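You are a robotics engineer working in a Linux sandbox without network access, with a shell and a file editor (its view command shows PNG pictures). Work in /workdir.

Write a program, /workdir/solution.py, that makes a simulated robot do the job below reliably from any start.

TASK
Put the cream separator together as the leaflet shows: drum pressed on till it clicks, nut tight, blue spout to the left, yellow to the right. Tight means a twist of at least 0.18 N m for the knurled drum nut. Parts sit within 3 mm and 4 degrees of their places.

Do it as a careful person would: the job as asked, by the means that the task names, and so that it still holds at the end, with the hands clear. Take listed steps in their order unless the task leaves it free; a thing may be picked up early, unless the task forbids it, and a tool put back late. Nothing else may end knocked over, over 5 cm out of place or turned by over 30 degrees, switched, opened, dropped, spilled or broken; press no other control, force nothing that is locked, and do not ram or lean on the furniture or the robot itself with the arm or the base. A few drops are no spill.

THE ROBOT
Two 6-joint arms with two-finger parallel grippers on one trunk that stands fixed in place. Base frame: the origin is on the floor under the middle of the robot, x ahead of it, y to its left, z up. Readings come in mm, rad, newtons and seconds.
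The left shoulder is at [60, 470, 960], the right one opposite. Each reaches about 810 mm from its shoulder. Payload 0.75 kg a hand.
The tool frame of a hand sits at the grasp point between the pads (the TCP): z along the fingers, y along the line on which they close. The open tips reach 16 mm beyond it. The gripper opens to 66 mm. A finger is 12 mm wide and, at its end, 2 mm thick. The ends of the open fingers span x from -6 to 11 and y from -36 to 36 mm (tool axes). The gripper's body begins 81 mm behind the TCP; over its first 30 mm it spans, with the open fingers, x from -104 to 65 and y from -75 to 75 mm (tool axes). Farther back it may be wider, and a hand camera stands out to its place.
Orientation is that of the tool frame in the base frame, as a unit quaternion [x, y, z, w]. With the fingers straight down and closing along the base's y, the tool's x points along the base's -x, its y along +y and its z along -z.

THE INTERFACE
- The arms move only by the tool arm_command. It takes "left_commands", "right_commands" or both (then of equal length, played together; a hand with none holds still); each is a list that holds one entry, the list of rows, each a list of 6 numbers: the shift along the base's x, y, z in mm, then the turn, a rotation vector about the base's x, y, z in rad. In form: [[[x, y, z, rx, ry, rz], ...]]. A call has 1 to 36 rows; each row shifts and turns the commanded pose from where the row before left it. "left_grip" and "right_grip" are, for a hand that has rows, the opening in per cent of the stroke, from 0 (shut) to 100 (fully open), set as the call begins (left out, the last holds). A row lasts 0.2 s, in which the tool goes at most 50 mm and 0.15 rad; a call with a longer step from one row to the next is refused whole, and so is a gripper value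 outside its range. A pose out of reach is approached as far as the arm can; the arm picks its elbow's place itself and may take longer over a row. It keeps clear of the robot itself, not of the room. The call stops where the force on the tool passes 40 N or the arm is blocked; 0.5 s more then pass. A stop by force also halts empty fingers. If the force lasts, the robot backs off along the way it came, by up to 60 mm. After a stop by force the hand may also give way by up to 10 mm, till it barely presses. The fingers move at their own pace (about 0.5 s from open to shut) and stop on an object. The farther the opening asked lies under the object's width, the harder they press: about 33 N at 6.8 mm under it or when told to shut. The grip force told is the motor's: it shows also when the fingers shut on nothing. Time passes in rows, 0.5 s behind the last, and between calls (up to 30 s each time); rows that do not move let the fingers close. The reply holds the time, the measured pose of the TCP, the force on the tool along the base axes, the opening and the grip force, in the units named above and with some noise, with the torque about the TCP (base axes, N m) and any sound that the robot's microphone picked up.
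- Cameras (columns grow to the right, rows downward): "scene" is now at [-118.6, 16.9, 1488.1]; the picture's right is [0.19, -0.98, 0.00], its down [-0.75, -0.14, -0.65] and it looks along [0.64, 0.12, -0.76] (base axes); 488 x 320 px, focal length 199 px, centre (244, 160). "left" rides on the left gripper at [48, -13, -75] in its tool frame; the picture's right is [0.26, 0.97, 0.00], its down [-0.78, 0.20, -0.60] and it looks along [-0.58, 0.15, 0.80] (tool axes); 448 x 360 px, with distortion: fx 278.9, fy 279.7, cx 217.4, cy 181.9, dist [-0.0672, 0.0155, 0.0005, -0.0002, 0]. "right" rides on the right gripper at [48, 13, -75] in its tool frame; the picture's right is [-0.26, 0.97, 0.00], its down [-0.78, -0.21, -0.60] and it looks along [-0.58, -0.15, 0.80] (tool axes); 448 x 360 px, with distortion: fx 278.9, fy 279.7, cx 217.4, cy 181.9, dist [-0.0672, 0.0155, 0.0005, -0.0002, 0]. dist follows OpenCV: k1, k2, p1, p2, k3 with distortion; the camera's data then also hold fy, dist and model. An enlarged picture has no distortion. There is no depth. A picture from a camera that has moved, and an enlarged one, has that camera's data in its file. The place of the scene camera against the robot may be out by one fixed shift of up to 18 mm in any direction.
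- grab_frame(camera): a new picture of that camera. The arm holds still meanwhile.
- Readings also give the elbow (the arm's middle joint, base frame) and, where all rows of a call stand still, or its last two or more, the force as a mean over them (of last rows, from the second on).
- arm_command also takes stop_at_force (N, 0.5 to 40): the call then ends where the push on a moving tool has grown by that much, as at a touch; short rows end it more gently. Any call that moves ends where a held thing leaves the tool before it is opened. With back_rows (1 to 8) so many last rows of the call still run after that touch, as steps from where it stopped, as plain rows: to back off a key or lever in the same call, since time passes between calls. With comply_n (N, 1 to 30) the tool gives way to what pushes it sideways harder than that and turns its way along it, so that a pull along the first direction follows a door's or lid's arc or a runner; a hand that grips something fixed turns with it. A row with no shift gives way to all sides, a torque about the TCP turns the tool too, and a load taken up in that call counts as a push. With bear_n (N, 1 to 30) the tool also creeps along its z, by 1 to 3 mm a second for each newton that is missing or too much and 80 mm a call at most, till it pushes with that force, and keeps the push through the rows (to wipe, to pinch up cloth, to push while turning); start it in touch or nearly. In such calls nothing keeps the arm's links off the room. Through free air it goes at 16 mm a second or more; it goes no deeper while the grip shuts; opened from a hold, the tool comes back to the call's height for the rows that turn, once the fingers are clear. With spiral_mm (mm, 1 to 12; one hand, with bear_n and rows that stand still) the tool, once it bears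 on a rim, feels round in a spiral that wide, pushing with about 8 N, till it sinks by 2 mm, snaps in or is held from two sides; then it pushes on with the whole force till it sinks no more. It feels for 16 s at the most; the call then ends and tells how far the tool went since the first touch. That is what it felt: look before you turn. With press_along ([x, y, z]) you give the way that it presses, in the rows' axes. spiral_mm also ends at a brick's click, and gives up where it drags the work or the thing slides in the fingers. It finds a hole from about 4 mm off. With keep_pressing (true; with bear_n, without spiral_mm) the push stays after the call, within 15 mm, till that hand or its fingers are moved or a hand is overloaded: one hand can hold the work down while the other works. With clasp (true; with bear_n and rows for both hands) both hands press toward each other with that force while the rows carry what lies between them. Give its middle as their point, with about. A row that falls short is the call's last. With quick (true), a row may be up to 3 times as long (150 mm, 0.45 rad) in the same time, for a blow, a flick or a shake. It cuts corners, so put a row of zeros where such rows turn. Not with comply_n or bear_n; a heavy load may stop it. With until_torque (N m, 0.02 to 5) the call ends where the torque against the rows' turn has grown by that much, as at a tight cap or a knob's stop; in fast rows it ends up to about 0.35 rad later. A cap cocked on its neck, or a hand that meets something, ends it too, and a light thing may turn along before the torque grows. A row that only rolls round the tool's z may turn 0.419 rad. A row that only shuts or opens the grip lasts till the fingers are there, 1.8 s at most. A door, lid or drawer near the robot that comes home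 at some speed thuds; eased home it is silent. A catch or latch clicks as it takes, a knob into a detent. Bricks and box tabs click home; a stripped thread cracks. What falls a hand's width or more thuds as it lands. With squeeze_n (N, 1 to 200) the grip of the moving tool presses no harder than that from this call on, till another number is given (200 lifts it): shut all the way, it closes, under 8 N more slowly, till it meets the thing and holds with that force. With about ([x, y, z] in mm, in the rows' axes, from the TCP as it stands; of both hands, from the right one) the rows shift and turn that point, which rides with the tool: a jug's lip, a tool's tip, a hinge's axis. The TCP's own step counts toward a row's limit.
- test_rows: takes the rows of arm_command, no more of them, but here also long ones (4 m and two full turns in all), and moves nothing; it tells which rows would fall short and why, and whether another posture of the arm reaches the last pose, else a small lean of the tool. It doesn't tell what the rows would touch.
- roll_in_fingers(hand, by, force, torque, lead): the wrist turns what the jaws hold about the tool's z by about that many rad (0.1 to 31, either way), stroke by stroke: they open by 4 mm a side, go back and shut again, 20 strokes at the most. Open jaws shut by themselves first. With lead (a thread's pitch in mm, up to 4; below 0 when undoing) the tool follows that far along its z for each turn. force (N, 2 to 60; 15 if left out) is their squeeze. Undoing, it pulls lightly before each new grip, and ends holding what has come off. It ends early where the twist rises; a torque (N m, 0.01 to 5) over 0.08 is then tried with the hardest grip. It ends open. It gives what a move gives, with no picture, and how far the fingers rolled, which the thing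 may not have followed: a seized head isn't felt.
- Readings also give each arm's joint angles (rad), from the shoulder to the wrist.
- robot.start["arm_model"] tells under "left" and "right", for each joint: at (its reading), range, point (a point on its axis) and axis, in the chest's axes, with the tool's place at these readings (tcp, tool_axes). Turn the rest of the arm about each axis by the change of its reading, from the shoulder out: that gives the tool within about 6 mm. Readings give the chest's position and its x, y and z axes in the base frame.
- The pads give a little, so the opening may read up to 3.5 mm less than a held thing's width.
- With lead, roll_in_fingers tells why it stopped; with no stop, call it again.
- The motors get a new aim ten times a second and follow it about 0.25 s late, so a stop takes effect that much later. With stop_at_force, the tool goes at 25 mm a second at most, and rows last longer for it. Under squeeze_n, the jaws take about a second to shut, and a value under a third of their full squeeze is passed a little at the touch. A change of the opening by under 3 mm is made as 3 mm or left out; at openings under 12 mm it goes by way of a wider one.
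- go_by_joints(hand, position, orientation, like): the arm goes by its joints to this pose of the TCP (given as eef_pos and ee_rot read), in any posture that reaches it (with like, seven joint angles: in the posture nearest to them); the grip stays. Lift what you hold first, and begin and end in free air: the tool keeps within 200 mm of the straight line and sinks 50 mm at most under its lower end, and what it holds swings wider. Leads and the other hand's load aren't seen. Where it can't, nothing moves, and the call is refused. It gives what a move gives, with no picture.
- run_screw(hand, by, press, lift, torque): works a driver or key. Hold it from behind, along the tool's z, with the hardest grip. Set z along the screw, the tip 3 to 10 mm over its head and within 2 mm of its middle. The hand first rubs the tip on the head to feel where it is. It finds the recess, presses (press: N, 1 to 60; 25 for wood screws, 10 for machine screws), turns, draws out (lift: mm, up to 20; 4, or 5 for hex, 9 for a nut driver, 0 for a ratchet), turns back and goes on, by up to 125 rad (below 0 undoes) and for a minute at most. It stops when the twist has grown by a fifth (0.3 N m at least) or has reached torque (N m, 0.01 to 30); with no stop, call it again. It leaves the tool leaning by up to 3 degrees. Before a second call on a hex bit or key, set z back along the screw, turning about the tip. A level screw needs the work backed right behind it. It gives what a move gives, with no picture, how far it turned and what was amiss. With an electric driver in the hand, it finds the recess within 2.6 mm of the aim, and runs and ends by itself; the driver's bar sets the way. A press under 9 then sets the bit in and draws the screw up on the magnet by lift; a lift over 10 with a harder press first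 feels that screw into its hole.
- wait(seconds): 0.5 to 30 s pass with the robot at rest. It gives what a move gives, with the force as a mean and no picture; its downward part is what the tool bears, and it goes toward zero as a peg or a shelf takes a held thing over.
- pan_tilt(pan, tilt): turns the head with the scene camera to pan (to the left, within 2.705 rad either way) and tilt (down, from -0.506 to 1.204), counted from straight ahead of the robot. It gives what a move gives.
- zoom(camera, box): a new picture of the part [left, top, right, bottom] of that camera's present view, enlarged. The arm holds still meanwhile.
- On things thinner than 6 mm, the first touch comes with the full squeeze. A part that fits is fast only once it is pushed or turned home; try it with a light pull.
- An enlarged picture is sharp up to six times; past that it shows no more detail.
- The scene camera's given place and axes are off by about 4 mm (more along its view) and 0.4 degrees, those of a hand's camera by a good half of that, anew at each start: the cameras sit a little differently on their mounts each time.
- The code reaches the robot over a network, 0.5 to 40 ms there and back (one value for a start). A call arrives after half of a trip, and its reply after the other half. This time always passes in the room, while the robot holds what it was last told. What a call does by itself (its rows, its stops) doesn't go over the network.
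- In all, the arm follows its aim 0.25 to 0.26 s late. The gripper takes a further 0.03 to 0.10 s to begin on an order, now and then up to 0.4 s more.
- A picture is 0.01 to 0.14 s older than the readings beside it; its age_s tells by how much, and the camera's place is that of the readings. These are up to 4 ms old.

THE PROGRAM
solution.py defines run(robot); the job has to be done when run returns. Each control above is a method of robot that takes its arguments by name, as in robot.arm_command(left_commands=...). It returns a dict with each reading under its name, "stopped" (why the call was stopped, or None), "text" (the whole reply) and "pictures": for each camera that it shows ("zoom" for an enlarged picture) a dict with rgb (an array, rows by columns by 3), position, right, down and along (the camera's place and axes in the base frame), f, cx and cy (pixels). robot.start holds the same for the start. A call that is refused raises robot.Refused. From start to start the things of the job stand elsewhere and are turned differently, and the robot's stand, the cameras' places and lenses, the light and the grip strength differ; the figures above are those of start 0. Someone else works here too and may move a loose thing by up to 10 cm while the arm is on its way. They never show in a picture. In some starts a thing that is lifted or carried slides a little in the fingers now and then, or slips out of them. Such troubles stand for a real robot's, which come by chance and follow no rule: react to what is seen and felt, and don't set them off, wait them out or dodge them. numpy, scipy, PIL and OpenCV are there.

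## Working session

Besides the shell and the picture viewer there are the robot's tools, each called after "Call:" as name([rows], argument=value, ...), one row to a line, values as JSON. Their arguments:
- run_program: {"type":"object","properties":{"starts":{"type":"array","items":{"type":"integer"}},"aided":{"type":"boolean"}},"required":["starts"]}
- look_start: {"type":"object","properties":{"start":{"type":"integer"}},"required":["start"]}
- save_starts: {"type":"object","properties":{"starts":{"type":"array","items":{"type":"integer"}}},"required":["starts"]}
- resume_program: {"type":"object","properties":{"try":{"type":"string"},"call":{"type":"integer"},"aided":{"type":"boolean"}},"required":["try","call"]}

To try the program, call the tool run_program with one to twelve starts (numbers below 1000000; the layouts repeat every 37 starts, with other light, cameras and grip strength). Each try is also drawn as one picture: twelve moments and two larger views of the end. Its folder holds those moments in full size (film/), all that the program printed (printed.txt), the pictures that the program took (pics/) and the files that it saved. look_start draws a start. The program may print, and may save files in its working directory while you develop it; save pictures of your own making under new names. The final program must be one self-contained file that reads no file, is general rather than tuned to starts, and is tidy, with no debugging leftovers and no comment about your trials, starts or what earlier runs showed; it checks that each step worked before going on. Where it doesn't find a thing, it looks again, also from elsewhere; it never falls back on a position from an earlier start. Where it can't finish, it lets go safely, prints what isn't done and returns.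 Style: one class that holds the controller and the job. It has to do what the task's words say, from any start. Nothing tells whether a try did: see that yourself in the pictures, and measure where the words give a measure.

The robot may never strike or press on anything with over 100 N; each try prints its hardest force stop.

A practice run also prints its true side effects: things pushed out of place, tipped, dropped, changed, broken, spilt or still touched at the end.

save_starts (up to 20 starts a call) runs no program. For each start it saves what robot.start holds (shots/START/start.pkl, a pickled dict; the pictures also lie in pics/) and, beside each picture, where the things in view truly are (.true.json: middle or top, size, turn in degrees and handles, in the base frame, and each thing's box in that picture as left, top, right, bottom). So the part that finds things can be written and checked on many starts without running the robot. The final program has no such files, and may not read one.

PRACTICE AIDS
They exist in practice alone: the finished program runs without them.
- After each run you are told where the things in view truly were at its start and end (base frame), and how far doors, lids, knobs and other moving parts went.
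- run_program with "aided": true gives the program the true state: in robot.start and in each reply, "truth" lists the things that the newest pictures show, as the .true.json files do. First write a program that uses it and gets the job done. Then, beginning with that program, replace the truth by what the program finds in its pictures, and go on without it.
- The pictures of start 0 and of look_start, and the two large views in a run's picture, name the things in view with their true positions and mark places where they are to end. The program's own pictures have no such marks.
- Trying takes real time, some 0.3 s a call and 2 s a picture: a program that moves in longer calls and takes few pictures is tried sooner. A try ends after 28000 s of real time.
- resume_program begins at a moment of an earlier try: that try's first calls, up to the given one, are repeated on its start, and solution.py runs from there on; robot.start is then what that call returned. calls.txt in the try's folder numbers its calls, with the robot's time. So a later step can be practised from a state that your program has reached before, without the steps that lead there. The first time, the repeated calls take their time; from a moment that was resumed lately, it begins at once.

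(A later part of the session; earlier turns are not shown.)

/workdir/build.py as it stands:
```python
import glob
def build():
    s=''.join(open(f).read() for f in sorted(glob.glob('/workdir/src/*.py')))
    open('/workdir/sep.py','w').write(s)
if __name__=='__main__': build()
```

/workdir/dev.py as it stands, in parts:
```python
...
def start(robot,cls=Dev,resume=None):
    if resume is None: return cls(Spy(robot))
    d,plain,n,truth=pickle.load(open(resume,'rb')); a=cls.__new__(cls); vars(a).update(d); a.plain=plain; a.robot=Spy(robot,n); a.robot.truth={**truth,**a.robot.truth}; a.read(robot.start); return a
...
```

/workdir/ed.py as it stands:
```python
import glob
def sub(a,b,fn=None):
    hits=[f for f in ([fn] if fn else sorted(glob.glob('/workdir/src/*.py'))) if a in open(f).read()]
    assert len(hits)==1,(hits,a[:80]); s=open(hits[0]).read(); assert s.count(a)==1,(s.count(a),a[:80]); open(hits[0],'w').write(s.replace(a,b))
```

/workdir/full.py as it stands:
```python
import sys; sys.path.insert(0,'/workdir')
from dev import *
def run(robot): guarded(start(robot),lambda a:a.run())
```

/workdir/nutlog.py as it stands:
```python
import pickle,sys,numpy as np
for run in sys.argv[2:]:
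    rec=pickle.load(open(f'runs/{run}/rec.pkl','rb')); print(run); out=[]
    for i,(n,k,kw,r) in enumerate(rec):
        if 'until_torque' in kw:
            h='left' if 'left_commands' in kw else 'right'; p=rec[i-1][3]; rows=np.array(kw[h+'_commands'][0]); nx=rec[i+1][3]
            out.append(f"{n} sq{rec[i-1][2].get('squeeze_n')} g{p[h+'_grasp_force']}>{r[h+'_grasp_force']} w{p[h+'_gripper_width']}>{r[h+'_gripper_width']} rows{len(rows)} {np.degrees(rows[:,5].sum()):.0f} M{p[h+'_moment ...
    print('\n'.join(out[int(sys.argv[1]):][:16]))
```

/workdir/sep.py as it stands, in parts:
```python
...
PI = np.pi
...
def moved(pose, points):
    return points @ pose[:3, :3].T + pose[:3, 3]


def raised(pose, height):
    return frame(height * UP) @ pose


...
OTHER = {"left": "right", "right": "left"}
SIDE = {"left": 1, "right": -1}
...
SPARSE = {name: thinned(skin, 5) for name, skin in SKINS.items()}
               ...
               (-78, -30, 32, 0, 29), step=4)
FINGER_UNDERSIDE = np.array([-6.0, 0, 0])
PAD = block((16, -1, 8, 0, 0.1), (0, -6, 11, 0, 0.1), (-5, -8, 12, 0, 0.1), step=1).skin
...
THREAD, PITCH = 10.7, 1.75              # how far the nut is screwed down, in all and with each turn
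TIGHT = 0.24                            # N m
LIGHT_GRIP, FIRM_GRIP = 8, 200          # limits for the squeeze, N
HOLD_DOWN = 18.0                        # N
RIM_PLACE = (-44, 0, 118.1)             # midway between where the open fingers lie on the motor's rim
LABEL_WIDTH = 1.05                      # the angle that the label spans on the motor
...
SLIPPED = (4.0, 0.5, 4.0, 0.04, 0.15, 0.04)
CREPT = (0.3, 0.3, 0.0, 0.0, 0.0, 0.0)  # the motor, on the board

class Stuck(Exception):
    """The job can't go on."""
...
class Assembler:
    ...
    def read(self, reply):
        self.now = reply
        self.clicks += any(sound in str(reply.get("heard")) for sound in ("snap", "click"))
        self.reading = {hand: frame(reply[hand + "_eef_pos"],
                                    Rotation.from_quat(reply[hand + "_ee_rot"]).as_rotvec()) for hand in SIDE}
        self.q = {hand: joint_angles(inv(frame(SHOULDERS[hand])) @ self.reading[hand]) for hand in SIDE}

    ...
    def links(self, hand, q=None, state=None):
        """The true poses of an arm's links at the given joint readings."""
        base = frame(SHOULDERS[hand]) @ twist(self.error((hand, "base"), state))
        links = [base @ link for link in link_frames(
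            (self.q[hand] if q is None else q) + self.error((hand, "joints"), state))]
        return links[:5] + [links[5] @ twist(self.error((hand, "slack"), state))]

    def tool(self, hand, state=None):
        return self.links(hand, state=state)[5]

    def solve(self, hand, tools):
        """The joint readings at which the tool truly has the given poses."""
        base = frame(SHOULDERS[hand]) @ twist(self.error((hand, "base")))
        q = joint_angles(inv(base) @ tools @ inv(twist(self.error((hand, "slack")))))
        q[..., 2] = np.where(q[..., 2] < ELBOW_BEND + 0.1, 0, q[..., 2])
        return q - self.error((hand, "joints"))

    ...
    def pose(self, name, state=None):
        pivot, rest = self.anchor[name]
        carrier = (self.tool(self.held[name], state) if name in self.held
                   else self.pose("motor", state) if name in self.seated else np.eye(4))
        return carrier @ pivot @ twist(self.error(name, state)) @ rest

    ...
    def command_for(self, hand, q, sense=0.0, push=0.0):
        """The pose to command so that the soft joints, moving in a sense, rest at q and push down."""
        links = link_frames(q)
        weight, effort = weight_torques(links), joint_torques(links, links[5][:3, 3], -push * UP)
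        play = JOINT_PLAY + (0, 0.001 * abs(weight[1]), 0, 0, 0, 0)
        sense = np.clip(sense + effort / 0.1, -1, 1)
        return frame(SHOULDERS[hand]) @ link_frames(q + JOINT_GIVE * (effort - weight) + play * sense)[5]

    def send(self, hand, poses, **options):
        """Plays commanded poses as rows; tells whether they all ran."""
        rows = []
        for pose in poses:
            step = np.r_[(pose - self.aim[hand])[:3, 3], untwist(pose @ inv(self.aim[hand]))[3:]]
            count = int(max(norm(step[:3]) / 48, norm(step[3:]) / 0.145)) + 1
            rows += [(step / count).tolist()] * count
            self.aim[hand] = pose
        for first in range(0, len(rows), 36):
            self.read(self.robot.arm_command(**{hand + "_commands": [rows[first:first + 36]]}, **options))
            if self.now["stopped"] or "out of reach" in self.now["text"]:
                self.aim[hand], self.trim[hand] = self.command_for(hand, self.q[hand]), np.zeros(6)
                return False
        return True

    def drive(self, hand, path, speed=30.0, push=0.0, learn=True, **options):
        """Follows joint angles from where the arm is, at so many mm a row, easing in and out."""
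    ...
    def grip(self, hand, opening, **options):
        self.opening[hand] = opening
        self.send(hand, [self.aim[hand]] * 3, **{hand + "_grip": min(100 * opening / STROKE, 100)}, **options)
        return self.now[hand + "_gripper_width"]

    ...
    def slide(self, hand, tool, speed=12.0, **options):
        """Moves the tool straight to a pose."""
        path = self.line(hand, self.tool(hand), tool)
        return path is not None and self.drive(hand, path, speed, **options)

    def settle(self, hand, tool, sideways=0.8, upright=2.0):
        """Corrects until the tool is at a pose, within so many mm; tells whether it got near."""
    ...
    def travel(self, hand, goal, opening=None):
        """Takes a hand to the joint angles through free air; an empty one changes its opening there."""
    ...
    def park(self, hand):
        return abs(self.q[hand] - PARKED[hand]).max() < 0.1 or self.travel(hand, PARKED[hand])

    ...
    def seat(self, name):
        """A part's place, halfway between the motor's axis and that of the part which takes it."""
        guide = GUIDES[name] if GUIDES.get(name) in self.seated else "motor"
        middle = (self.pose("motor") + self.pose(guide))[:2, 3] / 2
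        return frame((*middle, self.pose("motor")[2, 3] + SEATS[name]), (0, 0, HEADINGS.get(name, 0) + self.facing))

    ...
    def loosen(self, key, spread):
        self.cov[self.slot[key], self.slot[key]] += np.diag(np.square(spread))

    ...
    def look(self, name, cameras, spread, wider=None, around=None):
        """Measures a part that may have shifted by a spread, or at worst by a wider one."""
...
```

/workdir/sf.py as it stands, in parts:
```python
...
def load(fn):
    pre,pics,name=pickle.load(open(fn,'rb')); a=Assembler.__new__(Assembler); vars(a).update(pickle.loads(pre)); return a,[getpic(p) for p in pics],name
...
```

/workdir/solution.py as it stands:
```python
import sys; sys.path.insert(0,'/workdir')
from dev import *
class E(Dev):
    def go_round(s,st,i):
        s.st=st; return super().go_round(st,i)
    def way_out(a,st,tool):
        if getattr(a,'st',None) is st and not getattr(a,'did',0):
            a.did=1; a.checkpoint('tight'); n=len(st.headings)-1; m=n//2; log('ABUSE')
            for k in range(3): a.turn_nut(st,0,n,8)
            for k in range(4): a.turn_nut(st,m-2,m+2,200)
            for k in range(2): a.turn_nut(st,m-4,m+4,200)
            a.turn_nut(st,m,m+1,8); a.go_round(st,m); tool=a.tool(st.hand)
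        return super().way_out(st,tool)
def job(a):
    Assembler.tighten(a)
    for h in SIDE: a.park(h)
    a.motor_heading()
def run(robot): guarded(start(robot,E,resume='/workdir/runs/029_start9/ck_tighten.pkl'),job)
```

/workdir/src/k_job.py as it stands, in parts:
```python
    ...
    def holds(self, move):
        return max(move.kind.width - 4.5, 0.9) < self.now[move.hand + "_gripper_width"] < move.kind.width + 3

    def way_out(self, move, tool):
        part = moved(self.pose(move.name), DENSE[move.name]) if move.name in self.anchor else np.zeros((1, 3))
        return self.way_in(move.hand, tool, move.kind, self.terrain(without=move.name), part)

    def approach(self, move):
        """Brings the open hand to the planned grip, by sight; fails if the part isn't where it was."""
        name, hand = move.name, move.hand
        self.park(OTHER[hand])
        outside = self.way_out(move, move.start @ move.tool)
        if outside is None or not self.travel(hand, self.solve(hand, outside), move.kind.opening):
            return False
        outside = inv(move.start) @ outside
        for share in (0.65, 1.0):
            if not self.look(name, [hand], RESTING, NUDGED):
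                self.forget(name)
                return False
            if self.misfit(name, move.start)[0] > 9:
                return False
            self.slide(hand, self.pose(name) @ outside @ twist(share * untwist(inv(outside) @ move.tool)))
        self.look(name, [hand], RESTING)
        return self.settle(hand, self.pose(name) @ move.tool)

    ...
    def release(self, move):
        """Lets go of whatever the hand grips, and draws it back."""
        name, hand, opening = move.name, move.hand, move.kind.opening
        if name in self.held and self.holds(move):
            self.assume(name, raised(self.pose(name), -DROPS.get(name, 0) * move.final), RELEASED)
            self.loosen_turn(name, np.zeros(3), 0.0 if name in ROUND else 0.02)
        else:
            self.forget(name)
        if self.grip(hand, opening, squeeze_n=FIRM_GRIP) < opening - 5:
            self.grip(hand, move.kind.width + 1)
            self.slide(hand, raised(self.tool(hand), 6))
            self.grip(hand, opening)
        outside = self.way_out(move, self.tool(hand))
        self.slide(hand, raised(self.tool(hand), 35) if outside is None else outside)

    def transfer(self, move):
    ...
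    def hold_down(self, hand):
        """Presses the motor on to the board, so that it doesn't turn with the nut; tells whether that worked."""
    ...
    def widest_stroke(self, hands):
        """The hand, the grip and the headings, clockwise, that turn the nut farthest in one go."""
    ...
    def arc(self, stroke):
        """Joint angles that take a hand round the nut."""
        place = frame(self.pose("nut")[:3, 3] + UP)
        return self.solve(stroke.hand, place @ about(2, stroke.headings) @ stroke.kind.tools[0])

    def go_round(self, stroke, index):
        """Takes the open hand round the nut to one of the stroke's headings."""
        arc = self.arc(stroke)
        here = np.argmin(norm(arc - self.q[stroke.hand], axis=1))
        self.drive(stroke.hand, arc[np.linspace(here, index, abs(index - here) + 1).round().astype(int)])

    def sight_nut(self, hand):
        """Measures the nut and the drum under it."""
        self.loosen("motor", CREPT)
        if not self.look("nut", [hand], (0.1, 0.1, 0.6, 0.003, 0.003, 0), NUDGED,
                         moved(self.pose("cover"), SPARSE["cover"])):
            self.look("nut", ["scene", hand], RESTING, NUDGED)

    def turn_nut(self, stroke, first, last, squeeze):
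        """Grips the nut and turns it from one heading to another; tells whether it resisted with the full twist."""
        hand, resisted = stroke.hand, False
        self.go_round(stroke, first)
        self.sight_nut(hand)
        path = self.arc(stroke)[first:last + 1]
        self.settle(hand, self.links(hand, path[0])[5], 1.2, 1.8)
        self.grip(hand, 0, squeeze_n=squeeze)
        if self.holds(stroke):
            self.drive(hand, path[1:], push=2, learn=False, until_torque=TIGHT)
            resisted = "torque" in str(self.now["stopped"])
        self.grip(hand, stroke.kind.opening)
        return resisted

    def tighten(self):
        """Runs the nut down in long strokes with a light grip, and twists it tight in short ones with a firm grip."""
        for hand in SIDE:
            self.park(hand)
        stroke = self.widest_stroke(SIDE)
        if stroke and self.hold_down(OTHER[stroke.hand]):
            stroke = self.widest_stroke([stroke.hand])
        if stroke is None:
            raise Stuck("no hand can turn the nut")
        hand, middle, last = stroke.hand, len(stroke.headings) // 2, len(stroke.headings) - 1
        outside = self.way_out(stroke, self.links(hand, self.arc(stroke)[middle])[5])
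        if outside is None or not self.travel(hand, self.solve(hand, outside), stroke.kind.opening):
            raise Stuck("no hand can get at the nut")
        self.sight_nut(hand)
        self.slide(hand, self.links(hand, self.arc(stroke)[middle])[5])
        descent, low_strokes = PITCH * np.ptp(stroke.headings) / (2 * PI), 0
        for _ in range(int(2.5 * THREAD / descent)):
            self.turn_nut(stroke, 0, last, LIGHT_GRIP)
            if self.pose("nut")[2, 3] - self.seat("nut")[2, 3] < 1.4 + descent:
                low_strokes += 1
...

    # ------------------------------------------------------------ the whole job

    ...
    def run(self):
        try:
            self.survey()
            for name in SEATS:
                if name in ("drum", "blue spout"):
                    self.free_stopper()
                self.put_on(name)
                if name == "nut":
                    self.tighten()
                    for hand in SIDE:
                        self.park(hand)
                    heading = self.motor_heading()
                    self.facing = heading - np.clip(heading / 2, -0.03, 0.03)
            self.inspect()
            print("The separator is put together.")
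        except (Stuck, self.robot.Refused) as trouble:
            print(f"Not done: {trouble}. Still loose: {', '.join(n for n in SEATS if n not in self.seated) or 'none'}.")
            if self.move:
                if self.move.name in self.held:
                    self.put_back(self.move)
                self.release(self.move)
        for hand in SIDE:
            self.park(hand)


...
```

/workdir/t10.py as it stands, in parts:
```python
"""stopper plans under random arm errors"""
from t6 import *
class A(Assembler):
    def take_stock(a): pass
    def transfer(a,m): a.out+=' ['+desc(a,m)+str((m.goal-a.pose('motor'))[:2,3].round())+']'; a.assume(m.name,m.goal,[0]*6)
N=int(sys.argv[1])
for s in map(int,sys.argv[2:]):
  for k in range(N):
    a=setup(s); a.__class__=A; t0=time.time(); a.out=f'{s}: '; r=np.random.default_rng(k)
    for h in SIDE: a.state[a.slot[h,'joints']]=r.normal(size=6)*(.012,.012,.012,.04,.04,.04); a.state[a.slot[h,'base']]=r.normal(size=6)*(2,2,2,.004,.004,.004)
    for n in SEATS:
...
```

```bash
cd /workdir; sed -n 1,22p runs/030_start9/log.txt | cut -c1-170; grep -E "^STROKE|ABUSE|HEAD|CRASH|!" runs/030_start9/log.txt | cut -c1-130; python nutlog.py 24 030_start9
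```

```text
  206 drive l 3 miss [0.1 -0.4 0.1|-0.1 0.1 -0.1] F [2 1 2] w65.9 
  207 drive r 3 miss [0.8 2.2 -0.1|0.1 -0.2 0.3] F [3 0 3] w46.3 
  208 drive l 6 miss [0.2 -1.6 1.0|-0.0 -0.5 -0.0] F [0 0 2] w65.9 
 0209 match motor q0.59 L:mot59/164,cov42 (0.0 0.0 0.0 tilt -0.0 -0.0) err[ 0.  -0.   0.2] tt0
  210 drive l 3 miss [1.8 -1.0 7.3|-0.3 -0.7 0.2] F [1 0 5] w65.8 
  211 drive l 2 miss [2.0 -0.8 7.2|-1.0 -0.5 0.2] F [ 3 -2  7] w65.8 
  212 drive l 2 miss [2.0 -1.0 7.2|-0.7 -0.5 0.1] F [-9  6  6] w65.8 
  213 drive l 2 miss [1.8 -1.1 7.2|-0.8 -0.6 0.2] F [-2  1  8] w65.9 
  214 drive l 2 miss [1.8 -1.1 7.2|-0.6 -0.5 0.1] F [-1  2  8] w65.9 
  215 drive l 2 miss [1.9 -1.0 7.2|-0.7 -0.5 0.2] F [-4  2 10] w65.9 
 215 SETTLE False
  216 drive l 3 miss [2.3 -1.1 19.0|-1.6 -0.4 0.2] F [-1  4 23] w65.8 {'push': 6.0, 'learn': False}
  217 drive l 3 miss [2.2 -1.0 19.0|-1.6 -0.4 0.2] F [-1  4 29] w65.8 {'push': 18.0, 'learn': False}
  218 drive r 3 miss [1.7 -1.5 0.9|-0.0 0.1 -0.3] F [-5 -3  1] w46.3 
 0219 match nut q0.76 R:mot49,dru20,nut76/122 (0.2 -0.0 173.2 tilt 0.6 -0.1) err[ 0.2 -0.   0.2] tt0
  220 drive r 6 miss [1.8 -1.7 0.8|-0.1 -0.3 -0.3] F [-4 -4  1] w46.3 
  221 drive r 10 miss [-0.1 0.2 2.3|0.4 -0.5 -0.2] F [-9 -5 -1] w46.3 
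 0222 match nut q0.56 R:mot49,dru32,nut56/109 (0.4 0.3 172.6 tilt 0.5 -0.1) err[ 0.4  0.2 -0.4] tt0
  223 drive r 1 miss [-0.6 0.6 2.0|0.1 -0.5 0.1] F [-6 -2  0] w46.3 
  224 drive r 1 miss [-0.5 0.5 1.5|0.0 -0.3 -0.0] F [-10  -5  -2] w46.3 
  225 drive r 1 miss [0.2 -0.3 1.0|0.2 0.1 0.2] F [-3 -1  1] w46.3 
  226 grip r 0 -> 28.3 f6.9
STROKE (0, 18, 8) False h172.6 rel 63 z936 motor [515.0, -26.0] -90 helper [-5  6 30] [  9.8  45.5 132.2]
STROKE (0, 18, 8) False h172.4 rel 331 z936 motor [516.0, -27.0] -90 helper [-5  7 29] [ 10.2  45.  132.2]
STROKE (0, 18, 8) False h171.9 rel 242 z935 motor [516.0, -27.0] -90 helper [-3  6 30] [ 10.4  44.8 132.2]
STROKE (0, 18, 8) False h171.4 rel 151 z935 motor [516.0, -27.0] -90 helper [-3  5 30] [  9.9  45.  132.2]
STROKE (0, 18, 8) False h171.1 rel 61 z934 motor [516.0, -27.0] -90 helper [-3  4 30] [ 10.1  44.7 132.2]
STROKE (0, 18, 8) False h170.6 rel 331 z934 motor [516.0, -27.0] -90 helper [-3  4 31] [ 10.2  44.5 132.2]
STROKE (0, 18, 8) False h170.1 rel 241 z934 motor [516.0, -27.0] -90 helper [-2  4 29] [ 10.4  44.5 132.2]
STROKE (0, 18, 8) False h169.7 rel 151 z933 motor [516.0, -27.0] -90 helper [-2  4 29] [ 10.4  44.1 132.3]
STROKE (0, 18, 8) False h169.4 rel 61 z933 motor [516.0, -28.0] -90 helper [-2  3 29] [ 10.5  43.9 132.3]
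STROKE (0, 18, 8) False h168.8 rel 331 z932 motor [516.0, -28.0] -90 helper [-2  3 29] [ 10.6  43.9 132.2]
STROKE (0, 18, 8) False h168.4 rel 241 z932 motor [516.0, -28.0] -90 helper [ 0  3 29] [ 10.7  44.  132.2]
STROKE (0, 18, 8) False h168.0 rel 151 z931 motor [516.0, -28.0] -90 helper [-2  2 28] [ 10.5  43.8 132.3]
STROKE (0, 18, 8) False h167.5 rel 61 z931 motor [516.0, -28.0] -90 helper [-1  3 28] [ 10.4  43.7 132.3]
STROKE (0, 18, 8) False h167.0 rel 331 z931 motor [516.0, -28.0] -90 helper [-1  2 29] [ 10.5  43.7 132.3]
STROKE (0, 18, 8) False h166.6 rel 241 z930 motor [516.0, -28.0] -90 helper [-1  1 29] [ 10.6  43.5 132.3]
STROKE (0, 18, 8) False h166.1 rel 151 z930 motor [516.0, -28.0] -90 helper [-1  2 28] [ 10.5  43.4 132.3]
STROKE (0, 18, 8) False h165.8 rel 61 z929 motor [516.0, -28.0] -90 helper [ 1  1 29] [ 10.3  43.3 132.2]
STROKE (0, 18, 8) False h165.3 rel 331 z929 motor [516.0, -28.0] -90 helper [ 0  0 28] [ 10.4  43.1 131.9]
STROKE (0, 18, 8) False h164.8 rel 241 z928 motor [516.0, -28.0] -90 helper [ 0  1 28] [ 10.2  43.1 131.9]
STROKE (0, 18, 8) False h164.4 rel 151 z928 motor [516.0, -28.0] -90 helper [ 1  0 29] [ 10.2  43.  131.9]
STROKE (0, 18, 8) False h163.9 rel 61 z928 motor [516.0, -28.0] -90 helper [-1  2 29] [ 10.3  42.9 131.9]
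STROKE (0, 18, 8) False h163.4 rel 331 z927 motor [516.0, -28.0] -90 helper [-1  2 28] [ 10.1  42.9 131.9]
STROKE (7, 11, 200) False h163.4 rel 308 z927 motor [516.0, -28.0] -90 helper [ 0  1 29] [ 10.1  42.8 131.7]
STROKE (0, 18, 8) False h162.9 rel 211 z926 motor [516.0, -28.0] -90 helper [ 0  1 28] [ 10.1  42.8 131.7]
STROKE (7, 11, 200) False h162.5 rel 188 z926 motor [516.0, -28.0] -90 helper [ 0  1 28] [ 10.1  42.6 131.7]
STROKE (0, 18, 8) False h162.4 rel 141 z926 motor [516.0, -28.0] -90 helper [ 0  1 29] [  9.9  42.5 131.7]
STROKE (7, 11, 200) False h162.2 rel 137 z926 motor [516.0, -28.0] -90 helper [ 1  1 28] [ 10.1  42.3 131.9]
STROKE (0, 18, 8) False h162.3 rel 137 z926 motor [516.0, -29.0] -90 helper [ 1  1 28] [  9.9  42.1 131.9]
STROKE (7, 11, 200) False h162.3 rel 137 z926 motor [516.0, -29.0] -90 helper [ 1  1 28] [ 10.   42.1 131.9]
STROKE (0, 18, 8) False h162.2 rel 136 z926 motor [516.0, -29.0] -90 helper [ 0  1 29] [ 10.   42.1 131.9]
   !393 arm_command stopped in row 5 (right hand): the torque grew by the amount asked; the commanded pose is now the measured one
STROKE (7, 11, 200) True h162.3 rel 136 z926 motor [516.0, -29.0] -90 helper [-2  2  1] [  9.3  41.9 132. ]
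STROKE (7, 11, 200) False h162.4 rel 136 z926 motor [516.0, -29.0] -90 helper [-1  1 -1] [  9.8  41.8 132.2]
STROKE (0, 18, 8) False h162.3 rel 136 z926 motor [516.0, -29.0] -90 helper [-1  1  0] [  9.9  41.6 132.4]
STROKE (7, 11, 200) False h162.3 rel 136 z926 motor [516.0, -29.0] -90 helper [0 0 0] [  9.9  41.7 132.3]
   !417 arm_command stopped in row 14 (right hand): the torque grew by the amount asked; the commanded pose is now the measured on
STROKE (0, 18, 8) True h162.2 rel 136 z926 motor [517.0, -30.0] -91 helper [ 2 -2  0] [  9.4  41.4 132.8]
STROKE (7, 11, 200) False h162.3 rel 136 z926 motor [517.0, -30.0] -91 helper [ 2 -1  0] [  9.5  41.7 132.8]
STROKE (0, 18, 8) False h162.2 rel 135 z926 motor [519.0, -33.0] -94 helper [ 0 -1  0] [  9.   41.2 133.5]
STROKE (7, 11, 200) False h162.3 rel 135 z926 motor [519.0, -33.0] -94 helper [ 1  0 -1] [  8.7  41.5 133.5]
STROKE (0, 18, 8) False h162.4 rel 135 z926 motor [521.0, -37.0] -98 helper [ 2 -2  0] [  9.4  40.9 135.3]
STROKE (7, 11, 200) False h162.3 rel 135 z926 motor [521.0, -37.0] -98 helper [ 2 -2  0] [  9.   41.6 135.5]
STROKE (0, 18, 8) False h162.4 rel 135 z926 motor [521.0, -38.0] -99 helper [ 0 -2  1] [  8.1  41.8 136.2]
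STROKE (7, 11, 200) False h162.4 rel 135 z926 motor [521.0, -38.0] -99 helper [ 1 -1  2] [  7.9  42.8 136.4]
STROKE (0, 18, 8) False h162.6 rel 136 z926 motor [523.0, -40.0] -102 helper [1 0 1] [  7.4  43.6 135.7]
STROKE (7, 11, 200) False h162.5 rel 136 z926 motor [523.0, -40.0] -102 helper [0 0 1] [  7.1  44.5 134.6]
ABUSE
STROKE (0, 18, 8) False h162.4 rel 135 z926 motor [523.0, -41.0] -102 helper [0 0 0] [  6.2  44.1 134.1]
STROKE (0, 18, 8) False h162.5 rel 135 z926 motor [523.0, -41.0] -102 helper [-2  0  0] [  6.3  44.4 133.8]
STROKE (0, 18, 8) False h162.6 rel 135 z926 motor [523.0, -41.0] -102 helper [0 0 0] [  6.3  44.5 133.7]
STROKE (7, 11, 200) False h162.4 rel 135 z926 motor [523.0, -41.0] -102 helper [0 0 0] [  6.4  44.7 133.7]
STROKE (7, 11, 200) False h162.3 rel 135 z926 motor [523.0, -41.0] -102 helper [0 0 0] [  6.6  45.  133.7]
STROKE (7, 11, 200) False h162.4 rel 135 z926 motor [523.0, -41.0] -102 helper [0 0 0] [  6.7  45.1 133.7]
STROKE (7, 11, 200) False h162.4 rel 135 z926 motor [523.0, -41.0] -102 helper [0 0 2] [  6.4  45.7 133.7]
   !518 arm_command stopped in row 9 (right hand): the torque grew by the amount asked; the commanded pose is now the measured one
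STROKE (5, 13, 200) True h162.4 rel 135 z926 motor [523.0, -41.0] -102 helper [-3  2  0] [  6.3  45.8 133.6]
   !526 arm_command stopped in row 9 (right hand): the torque grew by the amount asked; the commanded pose is now the measured one
STROKE (5, 13, 200) True h162.5 rel 133 z926 motor [523.0, -41.0] -102 helper [-2  1  1] [  6.6  45.7 134. ]
STROKE (9, 10, 8) False h162.5 rel 133 z926 motor [523.0, -41.0] -102 helper [-1  0  0] [  6.9  45.4 134.1]
HEADING -3.5
030_start9
353 sq200 g29.0>29.4 w27.4>27.3 rows6 -20 M[0.04, -0.08, -0.05]>[0.05, 0.21, 0.07]>[-0.04, 0.05, 0.07] F[-4.1, -2.6, -0.1]>[-0.4, -1.8, 7.0] 
359 sq8 g7.5>8.0 w28.3>28.6 rows18 -94 M[-0.17, 0.14, 0.13]>[0.11, 0.02, 0.12]>[-0.03, -0.04, 0.06] F[2.4, 0.3, 3.5]>[-5.2, -4.9, 4.8] 
365 sq200 g29.2>28.5 w27.4>27.6 rows6 -20 M[0.11, 0.1, 0.05]>[-0.04, -0.02, 0.43]>[-0.04, 0.04, 0.12] F[3.0, 4.1, -0.7]>[8.7, 6.0, 3.9] 
372 sq8 g7.7>8.2 w28.6>28.6 rows17 -94 M[-0.11, 0.0, 0.09]>[0.05, 0.08, 0.19]>[-0.02, 0.03, 0.08] F[6.0, 1.3, 2.9]>[-4.8, -6.0, 5.4] 
379 sq200 g29.2>28.5 w27.7>27.6 rows6 -20 M[0.07, 0.22, 0.11]>[0.02, 0.0, 0.36]>[0.0, -0.05, 0.0] F[1.8, 1.6, -0.3]>[7.1, 5.6, 4.1] 
387 sq8 g8.1>8.7 w28.6>28.6 rows18 -94 M[0.02, 0.09, 0.02]>[0.17, 0.03, 0.18]>[0.03, 0.06, 0.07] F[-4.5, -2.9, 1.5]>[-3.2, -4.2, 4.5] 
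393 sq200 g28.7>28.3 w27.9>27.4 rows6 -21 M[-0.02, -0.06, -0.12]>[0.0, -0.05, -0.15]>[-0.04, 0.07, 0.01] F[-6.3, -4.1, 0.4]>[2.4, 1.3, -0.3] stopped in row 5 
401 sq200 g28.9>28.6 w27.9>27.6 rows6 -21 M[0.02, 0.09, 0.04]>[-0.05, -0.01, 0.38]>[0.02, -0.1, 0.02] F[6.4, 5.2, -1.0]>[6.1, 3.3, 4.7] 
406 sq8 g7.9>8.3 w28.6>28.6 rows18 -94 M[0.04, 0.01, -0.1]>[-0.01, -0.01, 0.18]>[-0.02, -0.05, 0.08] F[-10.8, -5.3, 0.3]>[-3.4, -5.0, 3.9] 
412 sq200 g28.9>29.2 w27.9>27.4 rows6 -20 M[0.01, 0.07, -0.04]>[-0.07, -0.07, 0.37]>[0.04, -0.09, -0.01] F[-2.1, -1.6, 0.9]>[5.4, 3.0, 5.5] 
417 sq8 g7.5>6.4 w28.6>28.1 rows18 -94 M[0.0, 0.08, -0.09]>[-0.11, 0.05, -0.1]>[-0.06, 0.05, -0.01] F[-8.2, -4.2, -0.1]>[0.0, 0.8, 0.9] stopped in row 14
423 sq200 g29.0>28.4 w27.9>27.4 rows6 -20 M[0.03, 0.1, 0.17]>[0.01, -0.09, 0.38]>[-0.04, -0.09, -0.05] F[7.2, 6.2, 0.9]>[6.4, 4.9, 3.6] 
428 sq8 g7.9>8.2 w28.6>28.6 rows18 -94 M[-0.12, 0.11, 0.07]>[0.07, 0.0, 0.14]>[0.01, -0.04, 0.14] F[4.6, 2.3, 3.3]>[-2.4, -4.3, 3.9] 
434 sq200 g29.0>28.7 w28.0>27.3 rows6 -20 M[0.07, 0.15, 0.16]>[-0.04, -0.02, 0.42]>[-0.06, 0.06, 0.04] F[7.2, 6.7, -0.1]>[5.5, 4.3, 3.4] 
442 sq8 g6.9>9.5 w28.3>28.3 rows18 -94 M[0.03, -0.09, -0.01]>[0.06, -0.08, 0.19]>[0.03, 0.02, 0.07] F[-11.4, -5.6, 0.0]>[-1.4, -4.3, 3.2] 
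448 sq200 g29.4>26.9 w27.9>27.3 rows6 -20 M[0.16, 0.13, 0.17]>[0.04, 0.05, 0.36]>[0.03, -0.11, -0.01] F[5.4, 6.1, -1.1]>[7.1, 4.8, 3.0] 
```

View /workdir/runs/030_start9/film.png

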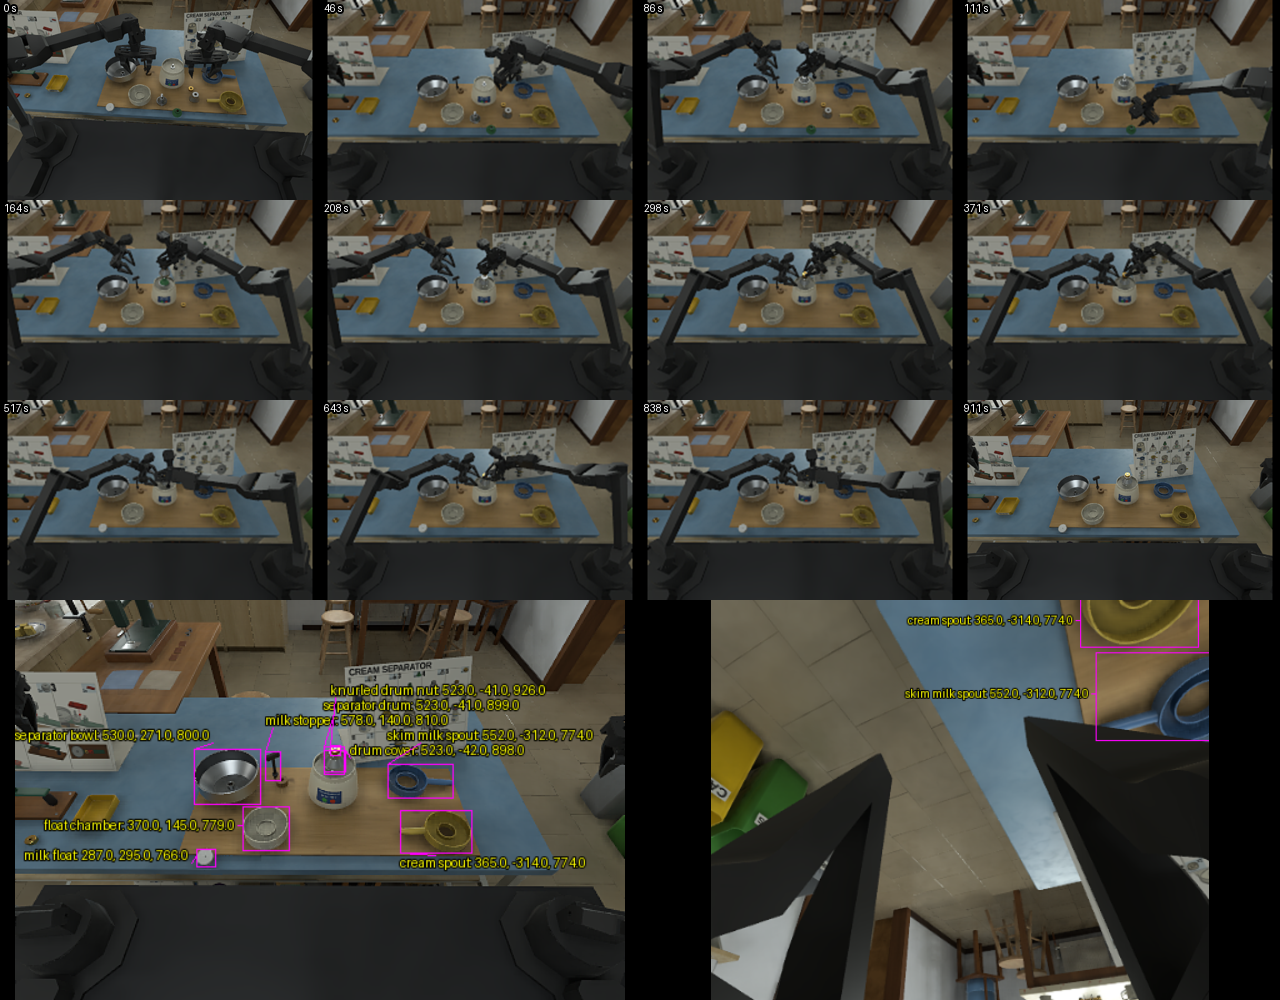

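```bash
cd /workdir; python - <<'EOF'
import pickle,re,glob,numpy as np
rec=pickle.load(open('runs/030_start9/rec.pkl','rb'))
print([r for n,k,kw,r in rec if k=='wait'][0]['text'])
print('---'); print([r for n,k,kw,r in rec if n==226][0]['text'])
print('---'); print([r for n,k,kw,r in rec if n==393][0]['text'][:400])
for f in sorted(glob.glob('runs/02[79]_*/log.txt'))+['runs/030_start9/log.txt']:
    q=[float(m) for m in re.findall(r'match nut q([\d.]+)',open(f).read())]; print(f,len(q),np.percentile(q,[0,5,25,50]))
EOF
```

```text
t: 792.4
left_eef_pos: [519.5, 11.3, 885.6]
left_ee_rot: [0.687, 0.592, -0.313, 0.282]
left_contact_force: [-0.1, 0.1, 0.5]
left_mean force: [0.25, -0.05, 0.49]
left_moment: [-0.05, 0.0, 0.03]
left_gripper_width: 65.9
left_grasp_force: 0.1
left_joint angles: [0.571, 0.946, 0.0, 0.869, 0.899, 1.077, -1.496]
left_elbow: [294.3, 320.0, 1087.0]
right_eef_pos: [525.6, -48.0, 941.4]
right_ee_rot: [-0.412, 0.796, 0.25, 0.367]
right_contact_force: [-5.1, -2.2, 1.1]
right_mean force: [-5.09, -2.61, 1.13]
right_moment: [-0.02, -0.04, -0.08]
right_gripper_width: 46.2
right_grasp_force: 0.0
right_joint angles: [0.627, 0.55, 0.0, 1.442, 0.923, 0.449, -1.038]
right_elbow: [228.0, -348.0, 1185.2]
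chest position: [0.0, -0.1, 960.0]
chest axes: [[1.0, 0.0, 0.0], [0.0, 1.0, 0.0], [0.0, 0.0, 1.0]]
head pan, tilt: [-0.002, 0.869]
---
t: 260.5
left_eef_pos: [519.0, 16.6, 883.4]
left_ee_rot: [0.689, 0.593, -0.315, 0.274]
left_contact_force: [-2.3, 5.6, 29.1]
left_mean force: [-2.61, 5.02, 29.53]
left_moment: [0.04, 0.43, -0.38]
left_gripper_width: 65.8
left_grasp_force: 0.1
left_joint angles: [0.562, 0.944, 0.0, 0.878, 0.897, 1.093, -1.499]
left_elbow: [294.8, 322.1, 1088.0]
right_eef_pos: [520.9, -37.3, 959.3]
right_ee_rot: [0.692, -0.555, -0.383, -0.257]
right_contact_force: [-3.0, -1.9, 1.2]
right_mean force: [-3.4, -1.84, 0.6]
right_moment: [0.01, -0.06, 0.07]
right_gripper_width: 28.3
right_grasp_force: 6.9
right_joint angles: [0.497, 0.965, 0.0, 0.632, 0.953, 1.398, -1.396]
right_elbow: [306.9, -335.9, 1082.0]
right joints allow a turn about the tool's z of: [4.363, -1.571]
chest position: [-0.4, 0.1, 959.9]
chest axes: [[1.0, 0.0, 0.0006], [0.0, 1.0, -0.0001], [-0.0006, 0.0001, 1.0]]
head pan, tilt: [-0.002, 0.869]
---
t: 640.0
left_eef_pos: [518.9, 13.0, 883.1]
left_ee_rot: [0.687, 0.594, -0.314, 0.278]
left_contact_force: [-4.4, 2.2, 1.1]
left_moment: [-0.04, -0.08, 0.02]
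left_gripper_width: 65.5
left_grasp_force: 0.1
left_joint angles: [0.569, 0.948, 0.0, 0.873, 0.899, 1.082, -1.496]
left_elbow: [295.0, 320.0, 1086.9]
right_eef_pos: [520.9, -33.9, 938.4]
right_ee_rot: [-0.374, 0.818, 0.224, 0.374]
right_conta
runs/027_start1/log.txt 37 [0.68  0.718 0.8   0.81 ]
runs/027_start2/log.txt 50 [0.61   0.6445 0.67   0.72  ]
runs/027_start22/log.txt 52 [0.52   0.5655 0.61   0.7   ]
runs/027_start3/log.txt 50 [0.66   0.699  0.7425 0.78  ]
runs/029_start22/log.txt 127 [0.   0.   0.06 0.2 ]
runs/029_start34/log.txt 40 [0.14   0.2275 0.7275 0.78  ]
runs/029_start5/log.txt 32 [0.17   0.7765 0.8175 0.84  ]
runs/029_start9/log.txt 47 [0.14  0.303 0.71  0.75 ]
runs/030_start9/log.txt 55 [0.55  0.607 0.64  0.67 ]
```

```bash
cd /workdir; export OMP_NUM_THREADS=1; cat > /tmp/e5.py <<'EOF'
from ed import sub
s=open('src/k_job.py').read()
a=s.index('    def sight_nut(self, hand):'); b=s.index('    # ------------------------------------------------------------ the whole job')
s=s[:a]+'''    def sight_nut(self, hand):
        """Measures the nut and the drum under it; tells whether they were seen."""
        self.loosen("motor", CREPT)
        return any(self.look("nut", cameras, SCREWED, around=moved(self.pose("cover"), SPARSE["cover"]))
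                   for cameras in ([hand], ["scene", *SIDE]))

    def thread_left(self):
        return self.pose("nut")[2, 3] - self.seat("nut")[2, 3]

    def turn_nut(self, stroke, first, last, squeeze):
        """Grips the nut and turns it from one heading to another; gives the twist felt there, or None if it fails."""
        hand = stroke.hand
        self.go_round(stroke, first)
        if not self.sight_nut(hand):
            return None
        path = self.arc(stroke)[first:last + 1]
        self.settle(hand, self.links(hand, path[0])[5], 1.2, 1.8)
        self.grip(hand, 0, squeeze_n=squeeze)
        turned = self.holds(stroke) and self.drive(hand, path[1:], push=2, learn=False)
        felt = self.now[hand + "_moment"][2]
        self.grip(hand, stroke.kind.opening)
        return felt if turned else None

    def screw_down(self, stroke):
        """Runs the nut down with a light grip and, near its seat, tries a firm one; tells whether it is tight."""
        last = len(stroke.headings) - 1
        short = max(last // 2 - 3, 0), min(last // 2 + 3, last)
        for index in short:
            self.go_round(stroke, index)
        friction = self.now[stroke.hand + "_moment"][2]
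        descent = PITCH * np.ptp(stroke.headings) / (2 * PI)
        for _ in range(int((1.3 * self.thread_left() + 2) / descent)):
            if self.turn_nut(stroke, 0, last, LIGHT_GRIP) is None:
                break
            if self.thread_left() < 1.0 + descent and all(
                    (self.turn_nut(stroke, *short, FIRM_GRIP) or 0) - friction > TIGHT for _ in range(2)):
                return True
        return False

    def tighten(self):
        """Screws the nut tight with one hand while the other holds the motor down."""
        tight = False
        for attempt in range(4):
            for hand in SIDE:
                self.park(hand)
            if attempt:
                self.take_stock()
                self.look("nut", ["scene"], (0, 0, 2, 0, 0, 0))
            if tight or attempt == 3:
                break
            stroke = self.widest_stroke(SIDE)
            if stroke and self.hold_down(OTHER[stroke.hand]):
                stroke = self.widest_stroke([stroke.hand])
            if stroke is None:
                raise Stuck("no hand can turn the nut")
            hand, middle = stroke.hand, len(stroke.headings) // 2
            outside = self.way_out(stroke, self.links(hand, self.arc(stroke)[middle])[5])
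            if outside is not None and self.travel(hand, self.solve(hand, outside), stroke.kind.opening):
                if self.sight_nut(hand) and self.slide(hand, self.links(hand, self.arc(stroke)[middle])[5]):
                    tight = self.screw_down(stroke)
                    self.go_round(stroke, middle)
                self.withdraw(stroke)
        if not tight:
            raise Stuck("the nut could not be made tight")

'''+s[b:]
open('src/k_job.py','w').write(s)
sub('''        outside = self.way_out(move, self.tool(hand))
        self.slide(hand, raised(self.tool(hand), 35) if outside is None else outside)
''','''        self.withdraw(move)
''')
sub('''    def approach(self, move):''','''    def withdraw(self, move):
        """Draws the open hand back from a part."""
        outside = self.way_out(move, self.tool(move.hand))
        self.slide(move.hand, raised(self.tool(move.hand), 35) if outside is None else outside)

    def approach(self, move):''')
sub('''TIGHT = 0.24 ''','''TIGHT = 0.21 ''')
sub('''HOLD_DOWN = 18.0 ''','''HOLD_DOWN = 22.0 ''')
sub('''RIM_PLACE = (-44, 0, 118.1) ''','''RIM_PLACE = (-42, 0, 118.1) ''')
sub('''np.array([-6.0, 0, 0])''','''np.array([10.0, 0, 5])''')
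sub('''CREPT = (''','''SCREWED = (0.1, 0.1, 0.6, 0.003, 0.003, 0.0)
CREPT = (''')
sub('''                self.aim[hand], self.trim[hand] = self.command_for(hand, self.q[hand]), np.zeros(6)
''','''                for halted in SIDE if self.now["stopped"] else [hand]:
                    self.aim[halted], self.trim[halted] = self.command_for(halted, self.q[halted]), np.zeros(6)
''')
sub('''                    self.tighten()
                    for hand in SIDE:
                        self.park(hand)
''','''                    self.tighten()
''')
EOF
PYTHONPATH=. python /tmp/e5.py; python build.py; (python t10.py 3 $(seq 0 18) > /tmp/a.txt 2>&1 &); python t10.py 3 $(seq 19 36) > /tmp/b.txt; sleep 20; cat /tmp/a.txt /tmp/b.txt | awk -F: '{k=$1; $1=""; o[k]=o[k] " |" $0} END{for(k in o) print k, o[k]}' | sort -n | sed -e 's/ [0-9]*s |/ |/g; s/sto //g; s/  */ /g' | cut -c1-190
```

```text
0 | L44/60c7 | L44/60c7 | L44/60c7 1s
1 | [L9/30-75c15@57[-90. 270.]] R12/45c1 | [L9/30-75c15@57[-90. 270.]] R12/50c1 | [L9/30-75c15@57[-165. 270.]] R12/40c1 4s
2 | R12/55c16s-48E | R12/60c16s-48E | R12/60c16s-48E 5s
3 | L12/75c8E | L12/75c8E | L12/75c8E 4s
4 | L44/60c5 | L44/60c5 | L44/60c5 1s
5 | [L44/65c16[-90. 210.]] R44/45c1 | [L44/60c20[-190. 120.]] R44/40c2 | NONE 9s
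6 | L12/50c12>R44/55c2 | L12/50c13>R44/55c2 | L12/50c13>R44/55c2 5s
7 | [L12/45c12[-165. 300.]] R12/55c2 | [L12/45c12[-165. 300.]] R12/60c3 | [L12/45c13[-165. 300.]] R12/60c3 5s
8 | [L12/25c11[-65. 180.]] R12/55c2 | [L12/25c11[-190. 120.]] R12/60c3 | [L12/25c11[-190. 120.]] R12/60c3 7s
9 | L12/65c5 | L12/65c5 | L12/65c5 1s
10 | R44/70c8 | R44/70c8 | R44/70c9 1s
11 | L44/55c7 | L44/55c7 | L44/55c6 1s
12 | L12/65c8s24 | L12/65c8s24 | L12/65c8s24 5s
13 | [L12/35c11[-190. -90.]] R12/60c2 | [L12/35c12[-190. -90.]] R12/60c3 | [L12/35c12[-190. -90.]] R12/60c3 6s
14 | [L44/55c17[-65. 210.]] R44/60c3 | [L44/55c17[-65. 210.]] R44/60c4 | [L44/55c17[-65. 210.]] R44/60c4 5s
15 | [L12/45c13[-90. 210.]] R12/55c2 | [L12/45c14[-140. 90.]] R12/60c3 | [L12/45c14[-140. 90.]] R12/60c3 5s
16 | [R12/65c20s-24[ -90. -180.]] L12/65c3 | [R12/65c22s-24[ -90. -180.]] L12/65c4 | [R12/65c22s-24[ -90. -180.]] L12/65c4 4s
19 | L12/65c8s-16 | L12/65c8s-16 | L12/65c8s-16 1s
20 | L12/30c14>R44/65c6 | L12/30c15>R44/65c6 | L12/30c15>R44/65c6 6s
21 | L44/50c8 | L12/65c8s16 | L12/65c8s24 4s
22 | [L12/60c21s32[-90. 240.]] L12/60c3 | [L12/60c21s32[-90. 240.]] L12/60c2 | [L12/60c21s32[-90. 240.]] L12/60c2 4s
23 | L44/60c6 | L44/60c6 | L44/60c6 1s
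24 | L12/60c4s8 | L12/60c4s8 | L12/60c4s8 1s
25 | [R9/30c17LY@42[-115. -330.]] R44/28-65c3 | [R9/30c17LY@42[-115. -330.]] R44/28-65c3 | [R9/30c17LY@42[-115. -330.]] R44/28-65c3 6s
26 | L44/60c5 | L44/60c6 | L44/60c5 1s
27 | L12/65c5s8 | L12/65c5s8 | L12/65c5s8 1s
28 | [L44/30c11[-90. 210.]] R44/55c2 | [L44/30c12[-90. 210.]] R44/55c2 | L44/45c17>R44/50c3 8s
29 | L44/65c6 | L44/65c6 | L44/65c6 1s
30 | L44/55c15>R44/35c1 | L44/55c15>R44/35c1 | L44/55c15>R44/35c1 6s
31 | R12/60c12s48 | R12/60c12s48 | R12/60c12s48 6s
32 | L44/55c3 | L44/55c3 | L44/55c3 1s
33 | L44/50c15>R44/50c2 | L44/55c17>R44/55c3 | L44/55c17>R44/55c2 5s
34 | [L12/55c20s-18E[-90. 210.]] R12/50c1 | [L12/55c20s-18E[-90. 210.]] R12/50c1 | [R12/45c22s40[-190. 0.]] R12/50c2 5s
35 | [R44/35c15[ -15. -300.]] R44/45c2 | [R44/35c15[ -15. -270.]] R12/50c2 | [R44/35c15[ -15. -270.]] R12/50c2 4s
36 | L12/65c5 | L12/65c5 | L12/65c5 1s
```

```bash
cd /workdir; export OMP_NUM_THREADS=1; cp full.py solution.py; python - <<'EOF'
import pickle
st=pickle.load(open('shots/5/start.pkl','rb'))
m=st['arm_model']['left']
for k,v in m.items():
    print(k, [ (j['range']) for j in v] if k=='joints' else v)
EOF
python t8.py 5 16 20 2 31 | cut -c1-100
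```

```text
at [0.95504, 0.53093, 0.0, 0.97058, 0.0007, 1.66592, 0.94981]
range [[-3.05433, 3.05433], [-1.81514, 1.22173], [0.0, 0.0], [0.03491, 3.10669], [-3.05433, 3.05433], [-1.8326, 2.19911], [-3.05433, 3.05433]]
point [[60.0, 470.0, -48.0], [60.0, 470.0, 0.0], [60.0, 470.0, 0.0], [177.4, 304.1, 228.6], [292.6, 141.2, 242.4], [350.2, 59.8, 249.3], [348.6, 61.9, 144.6]]
axis [[0.0, 0.0, -1.0], [0.8163, 0.5776, 0.0], [0.0, 0.0, 0.0], [0.8163, 0.5776, 0.0], [-0.5762, 0.8144, -0.0693], [0.8164, 0.5775, -0.0007], [0.0154, -0.0206, 0.9997]]
slides [False, False, False, False, False, False, False]
tcp [347.2, 63.9, 49.7]
tool_axes [[-0.9999, 0.0044, 0.0147], [0.0047, 0.9998, 0.0205], [-0.0146, 0.0206, -0.9997]]
5 at [672.   0. 854.] rel [107. 125.] yaw -107.0 d [771, 771] bowl [-92. 173.]
left heading -38.0 handle rel -69.0
   96 3.5 60.0 .......EEE.......
   96 3.5 67.5 ......t...E......
   96 3.5 75.0 ......t...E......
right heading 38.0 handle rel 35.0
16 at [670.  -4. 854.] rel [105. -79.] yaw -107.0 d [772, 767] bowl [-85. 391.]
left heading -38.0 handle rel -69.0
right heading 37.0 handle rel 36.0
   96 8 60.0 .......EEE.......
   96 8 67.5 ......t...E......
   96 8 75.0 ......t...E......
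   96 3.5 60.0 ......DEEEE......
   96 3.5 67.5 .....tt...EE.....
   96 3.5 75.0 .....tt...EE.....
   75 3.5 60.0 ........E........
20 at [628. 158. 854.] rel [ 13. 183.] yaw -179.0 d [648, 846] bowl [  2. 115.]
left heading -29.0 handle rel 30.0
   96 8 37.5 EEEEEEEEEEEEEEEEE
   96 8 45.0 EEEEEEEEEEEEEEEEE
   96 8 52.5 EEEEEE.....EEEEEE
   96 8 60.0 EEttttt...EEEEEEE
   96 8 67.5 EEttttt...EEEEEEE
   96 8 75.0 EEttt.......EEEEE
   96 8 82.5 tttt.........ttAC
   96 3.5 37.5 EEEEEEEEEEEEEEEEE
   96 3.5 45.0 EEEEEEEEEEEEEEEEE
   96 3.5 52.5 EEEEEE.....EEEEEE
   96 3.5 60.0 EEttttE...EEEEEEE
   96 3.5 67.5 EEtttt.....EEEEEE
   96 3.5 75.0 EEttt.......EEEEE
   96 3.5 82.5 tttt.........tACD
   75 3.5 37.5 ttttttttttttEEttA
   75 3.5 45.0 ttttttttttttEtttA
   75 3.5 52.5 tttttt.....tEtttA
   75 3.5 60.0 ttttttt...ttttttA
   75 3.5 67.5 tttttt.....tttttA
right heading 48.0 handle rel -47.0
2 at [628. -70. 854.] rel [113. -45.] yaw -53.0 d [783, 694] bowl [-27. 356.]
left heading -44.0 handle rel -9.0
right heading 35.0 handle rel -88.0
   96 8 37.5 ..EEccccccDDEEE..
   96 8 45.0 EtttttttabcDEEEEE
   96 8 52.5 tttttttt.bcDEEEEE
   96 8 60.0 tttttt.....DEEEEE
   96 8 67.5 ttttttt...ttDEEEE
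   96 8 75.0 tttttt.....tDEEEE
   96 8 82.5 ttttt.......DEEEE
   96 8 90.0 .tttt.......tDEE.
   96 3.5 37.5 ..EEDDDcDDDDEEE..
   96 3.5 45.0 EttttttabcDDEEEEE
   96 3.5 52.5 ttttttt...cDEEEEE
   96 3.5 60.0 tttttt.....DEEEEE
   96 3.5 67.5 ttttttt...ttEEEEE
   96 3.5 75.0 tttttt.....tDEEEE
   96 3.5 82.5 ttttt.......DEEEE
   96 3.5 90.0 .tttt.......DEtt.
   75 3.5 37.5 ..tttttttbcDDEE..
   75 3.5 45.0 tttttttttbcDDEEEE
   75 3.5 52.5 ttttttt...ttDEEEE
   75 3.5 60.0 tttttt.....tDEEEE
   75 3.5 67.5 ttttttt...ttDEEEE
   75 3.5 75.0 tttttt.....tDEEEE
   60 8 37.5 ..ttttttttttttD..
   60 8 45.0 ttttttttttttttEEE
   60 8 52.5 ttttttt...ttttEEE
   60 8 60.0 tttttt.....tttEEE
   60 8 67.5 ttttttt...tttDEEE
31 at [643. -84. 846.] rel [128. -59.] yaw 25.0 d [804, 699] bowl [-42. 378.]
left heading -44.0 handle rel 69.0
right heading 34.0 handle rel -9.0
   96 8 37.5 ...ttEDEEEEEEE...
   96 8 45.0 .ttttBCCDEEEEEEE.
   96 8 52.5 tttttttC.EEEEEEEE
   96 8 60.0 tttttt.....EEEEEE
   96 8 67.5 ttttttt...tEEEEEE
   96 8 75.0 tttttt.....EEEEEE
   96 8 82.5 .tttt.......EEEE.
   96 3.5 37.5 ..tttEEEEEEEEEE..
   96 3.5 45.0 tttttCCCDEEEEEEEE
   96 3.5 52.5 ttttttt...EEEEEEE
   96 3.5 60.0 tttttt.....EEEEEE
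   96 3.5 67.5 ttttttt...tEEEEEE
   96 3.5 75.0 tttttt.....EEEEEE
   96 3.5 82.5 ttttt.......EEEEE
   75 3.5 37.5 ..ttttBCDEEEEEE..
   75 3.5 45.0 tttttttCDDEEEEEEE
   75 3.5 52.5 ttttttt...tEEEEEE
   75 3.5 60.0 tttttt.....EEEEEE
   75 3.5 67.5 ttttttt...tEEEEEE
   60 8 37.5 ...ttttttttttE...
   60 8 45.0 .ttttttttttttEEE.
   60 8 52.5 ttttttt...ttEEEEE
   60 8 60.0 tttttt.....tEEEEE
```

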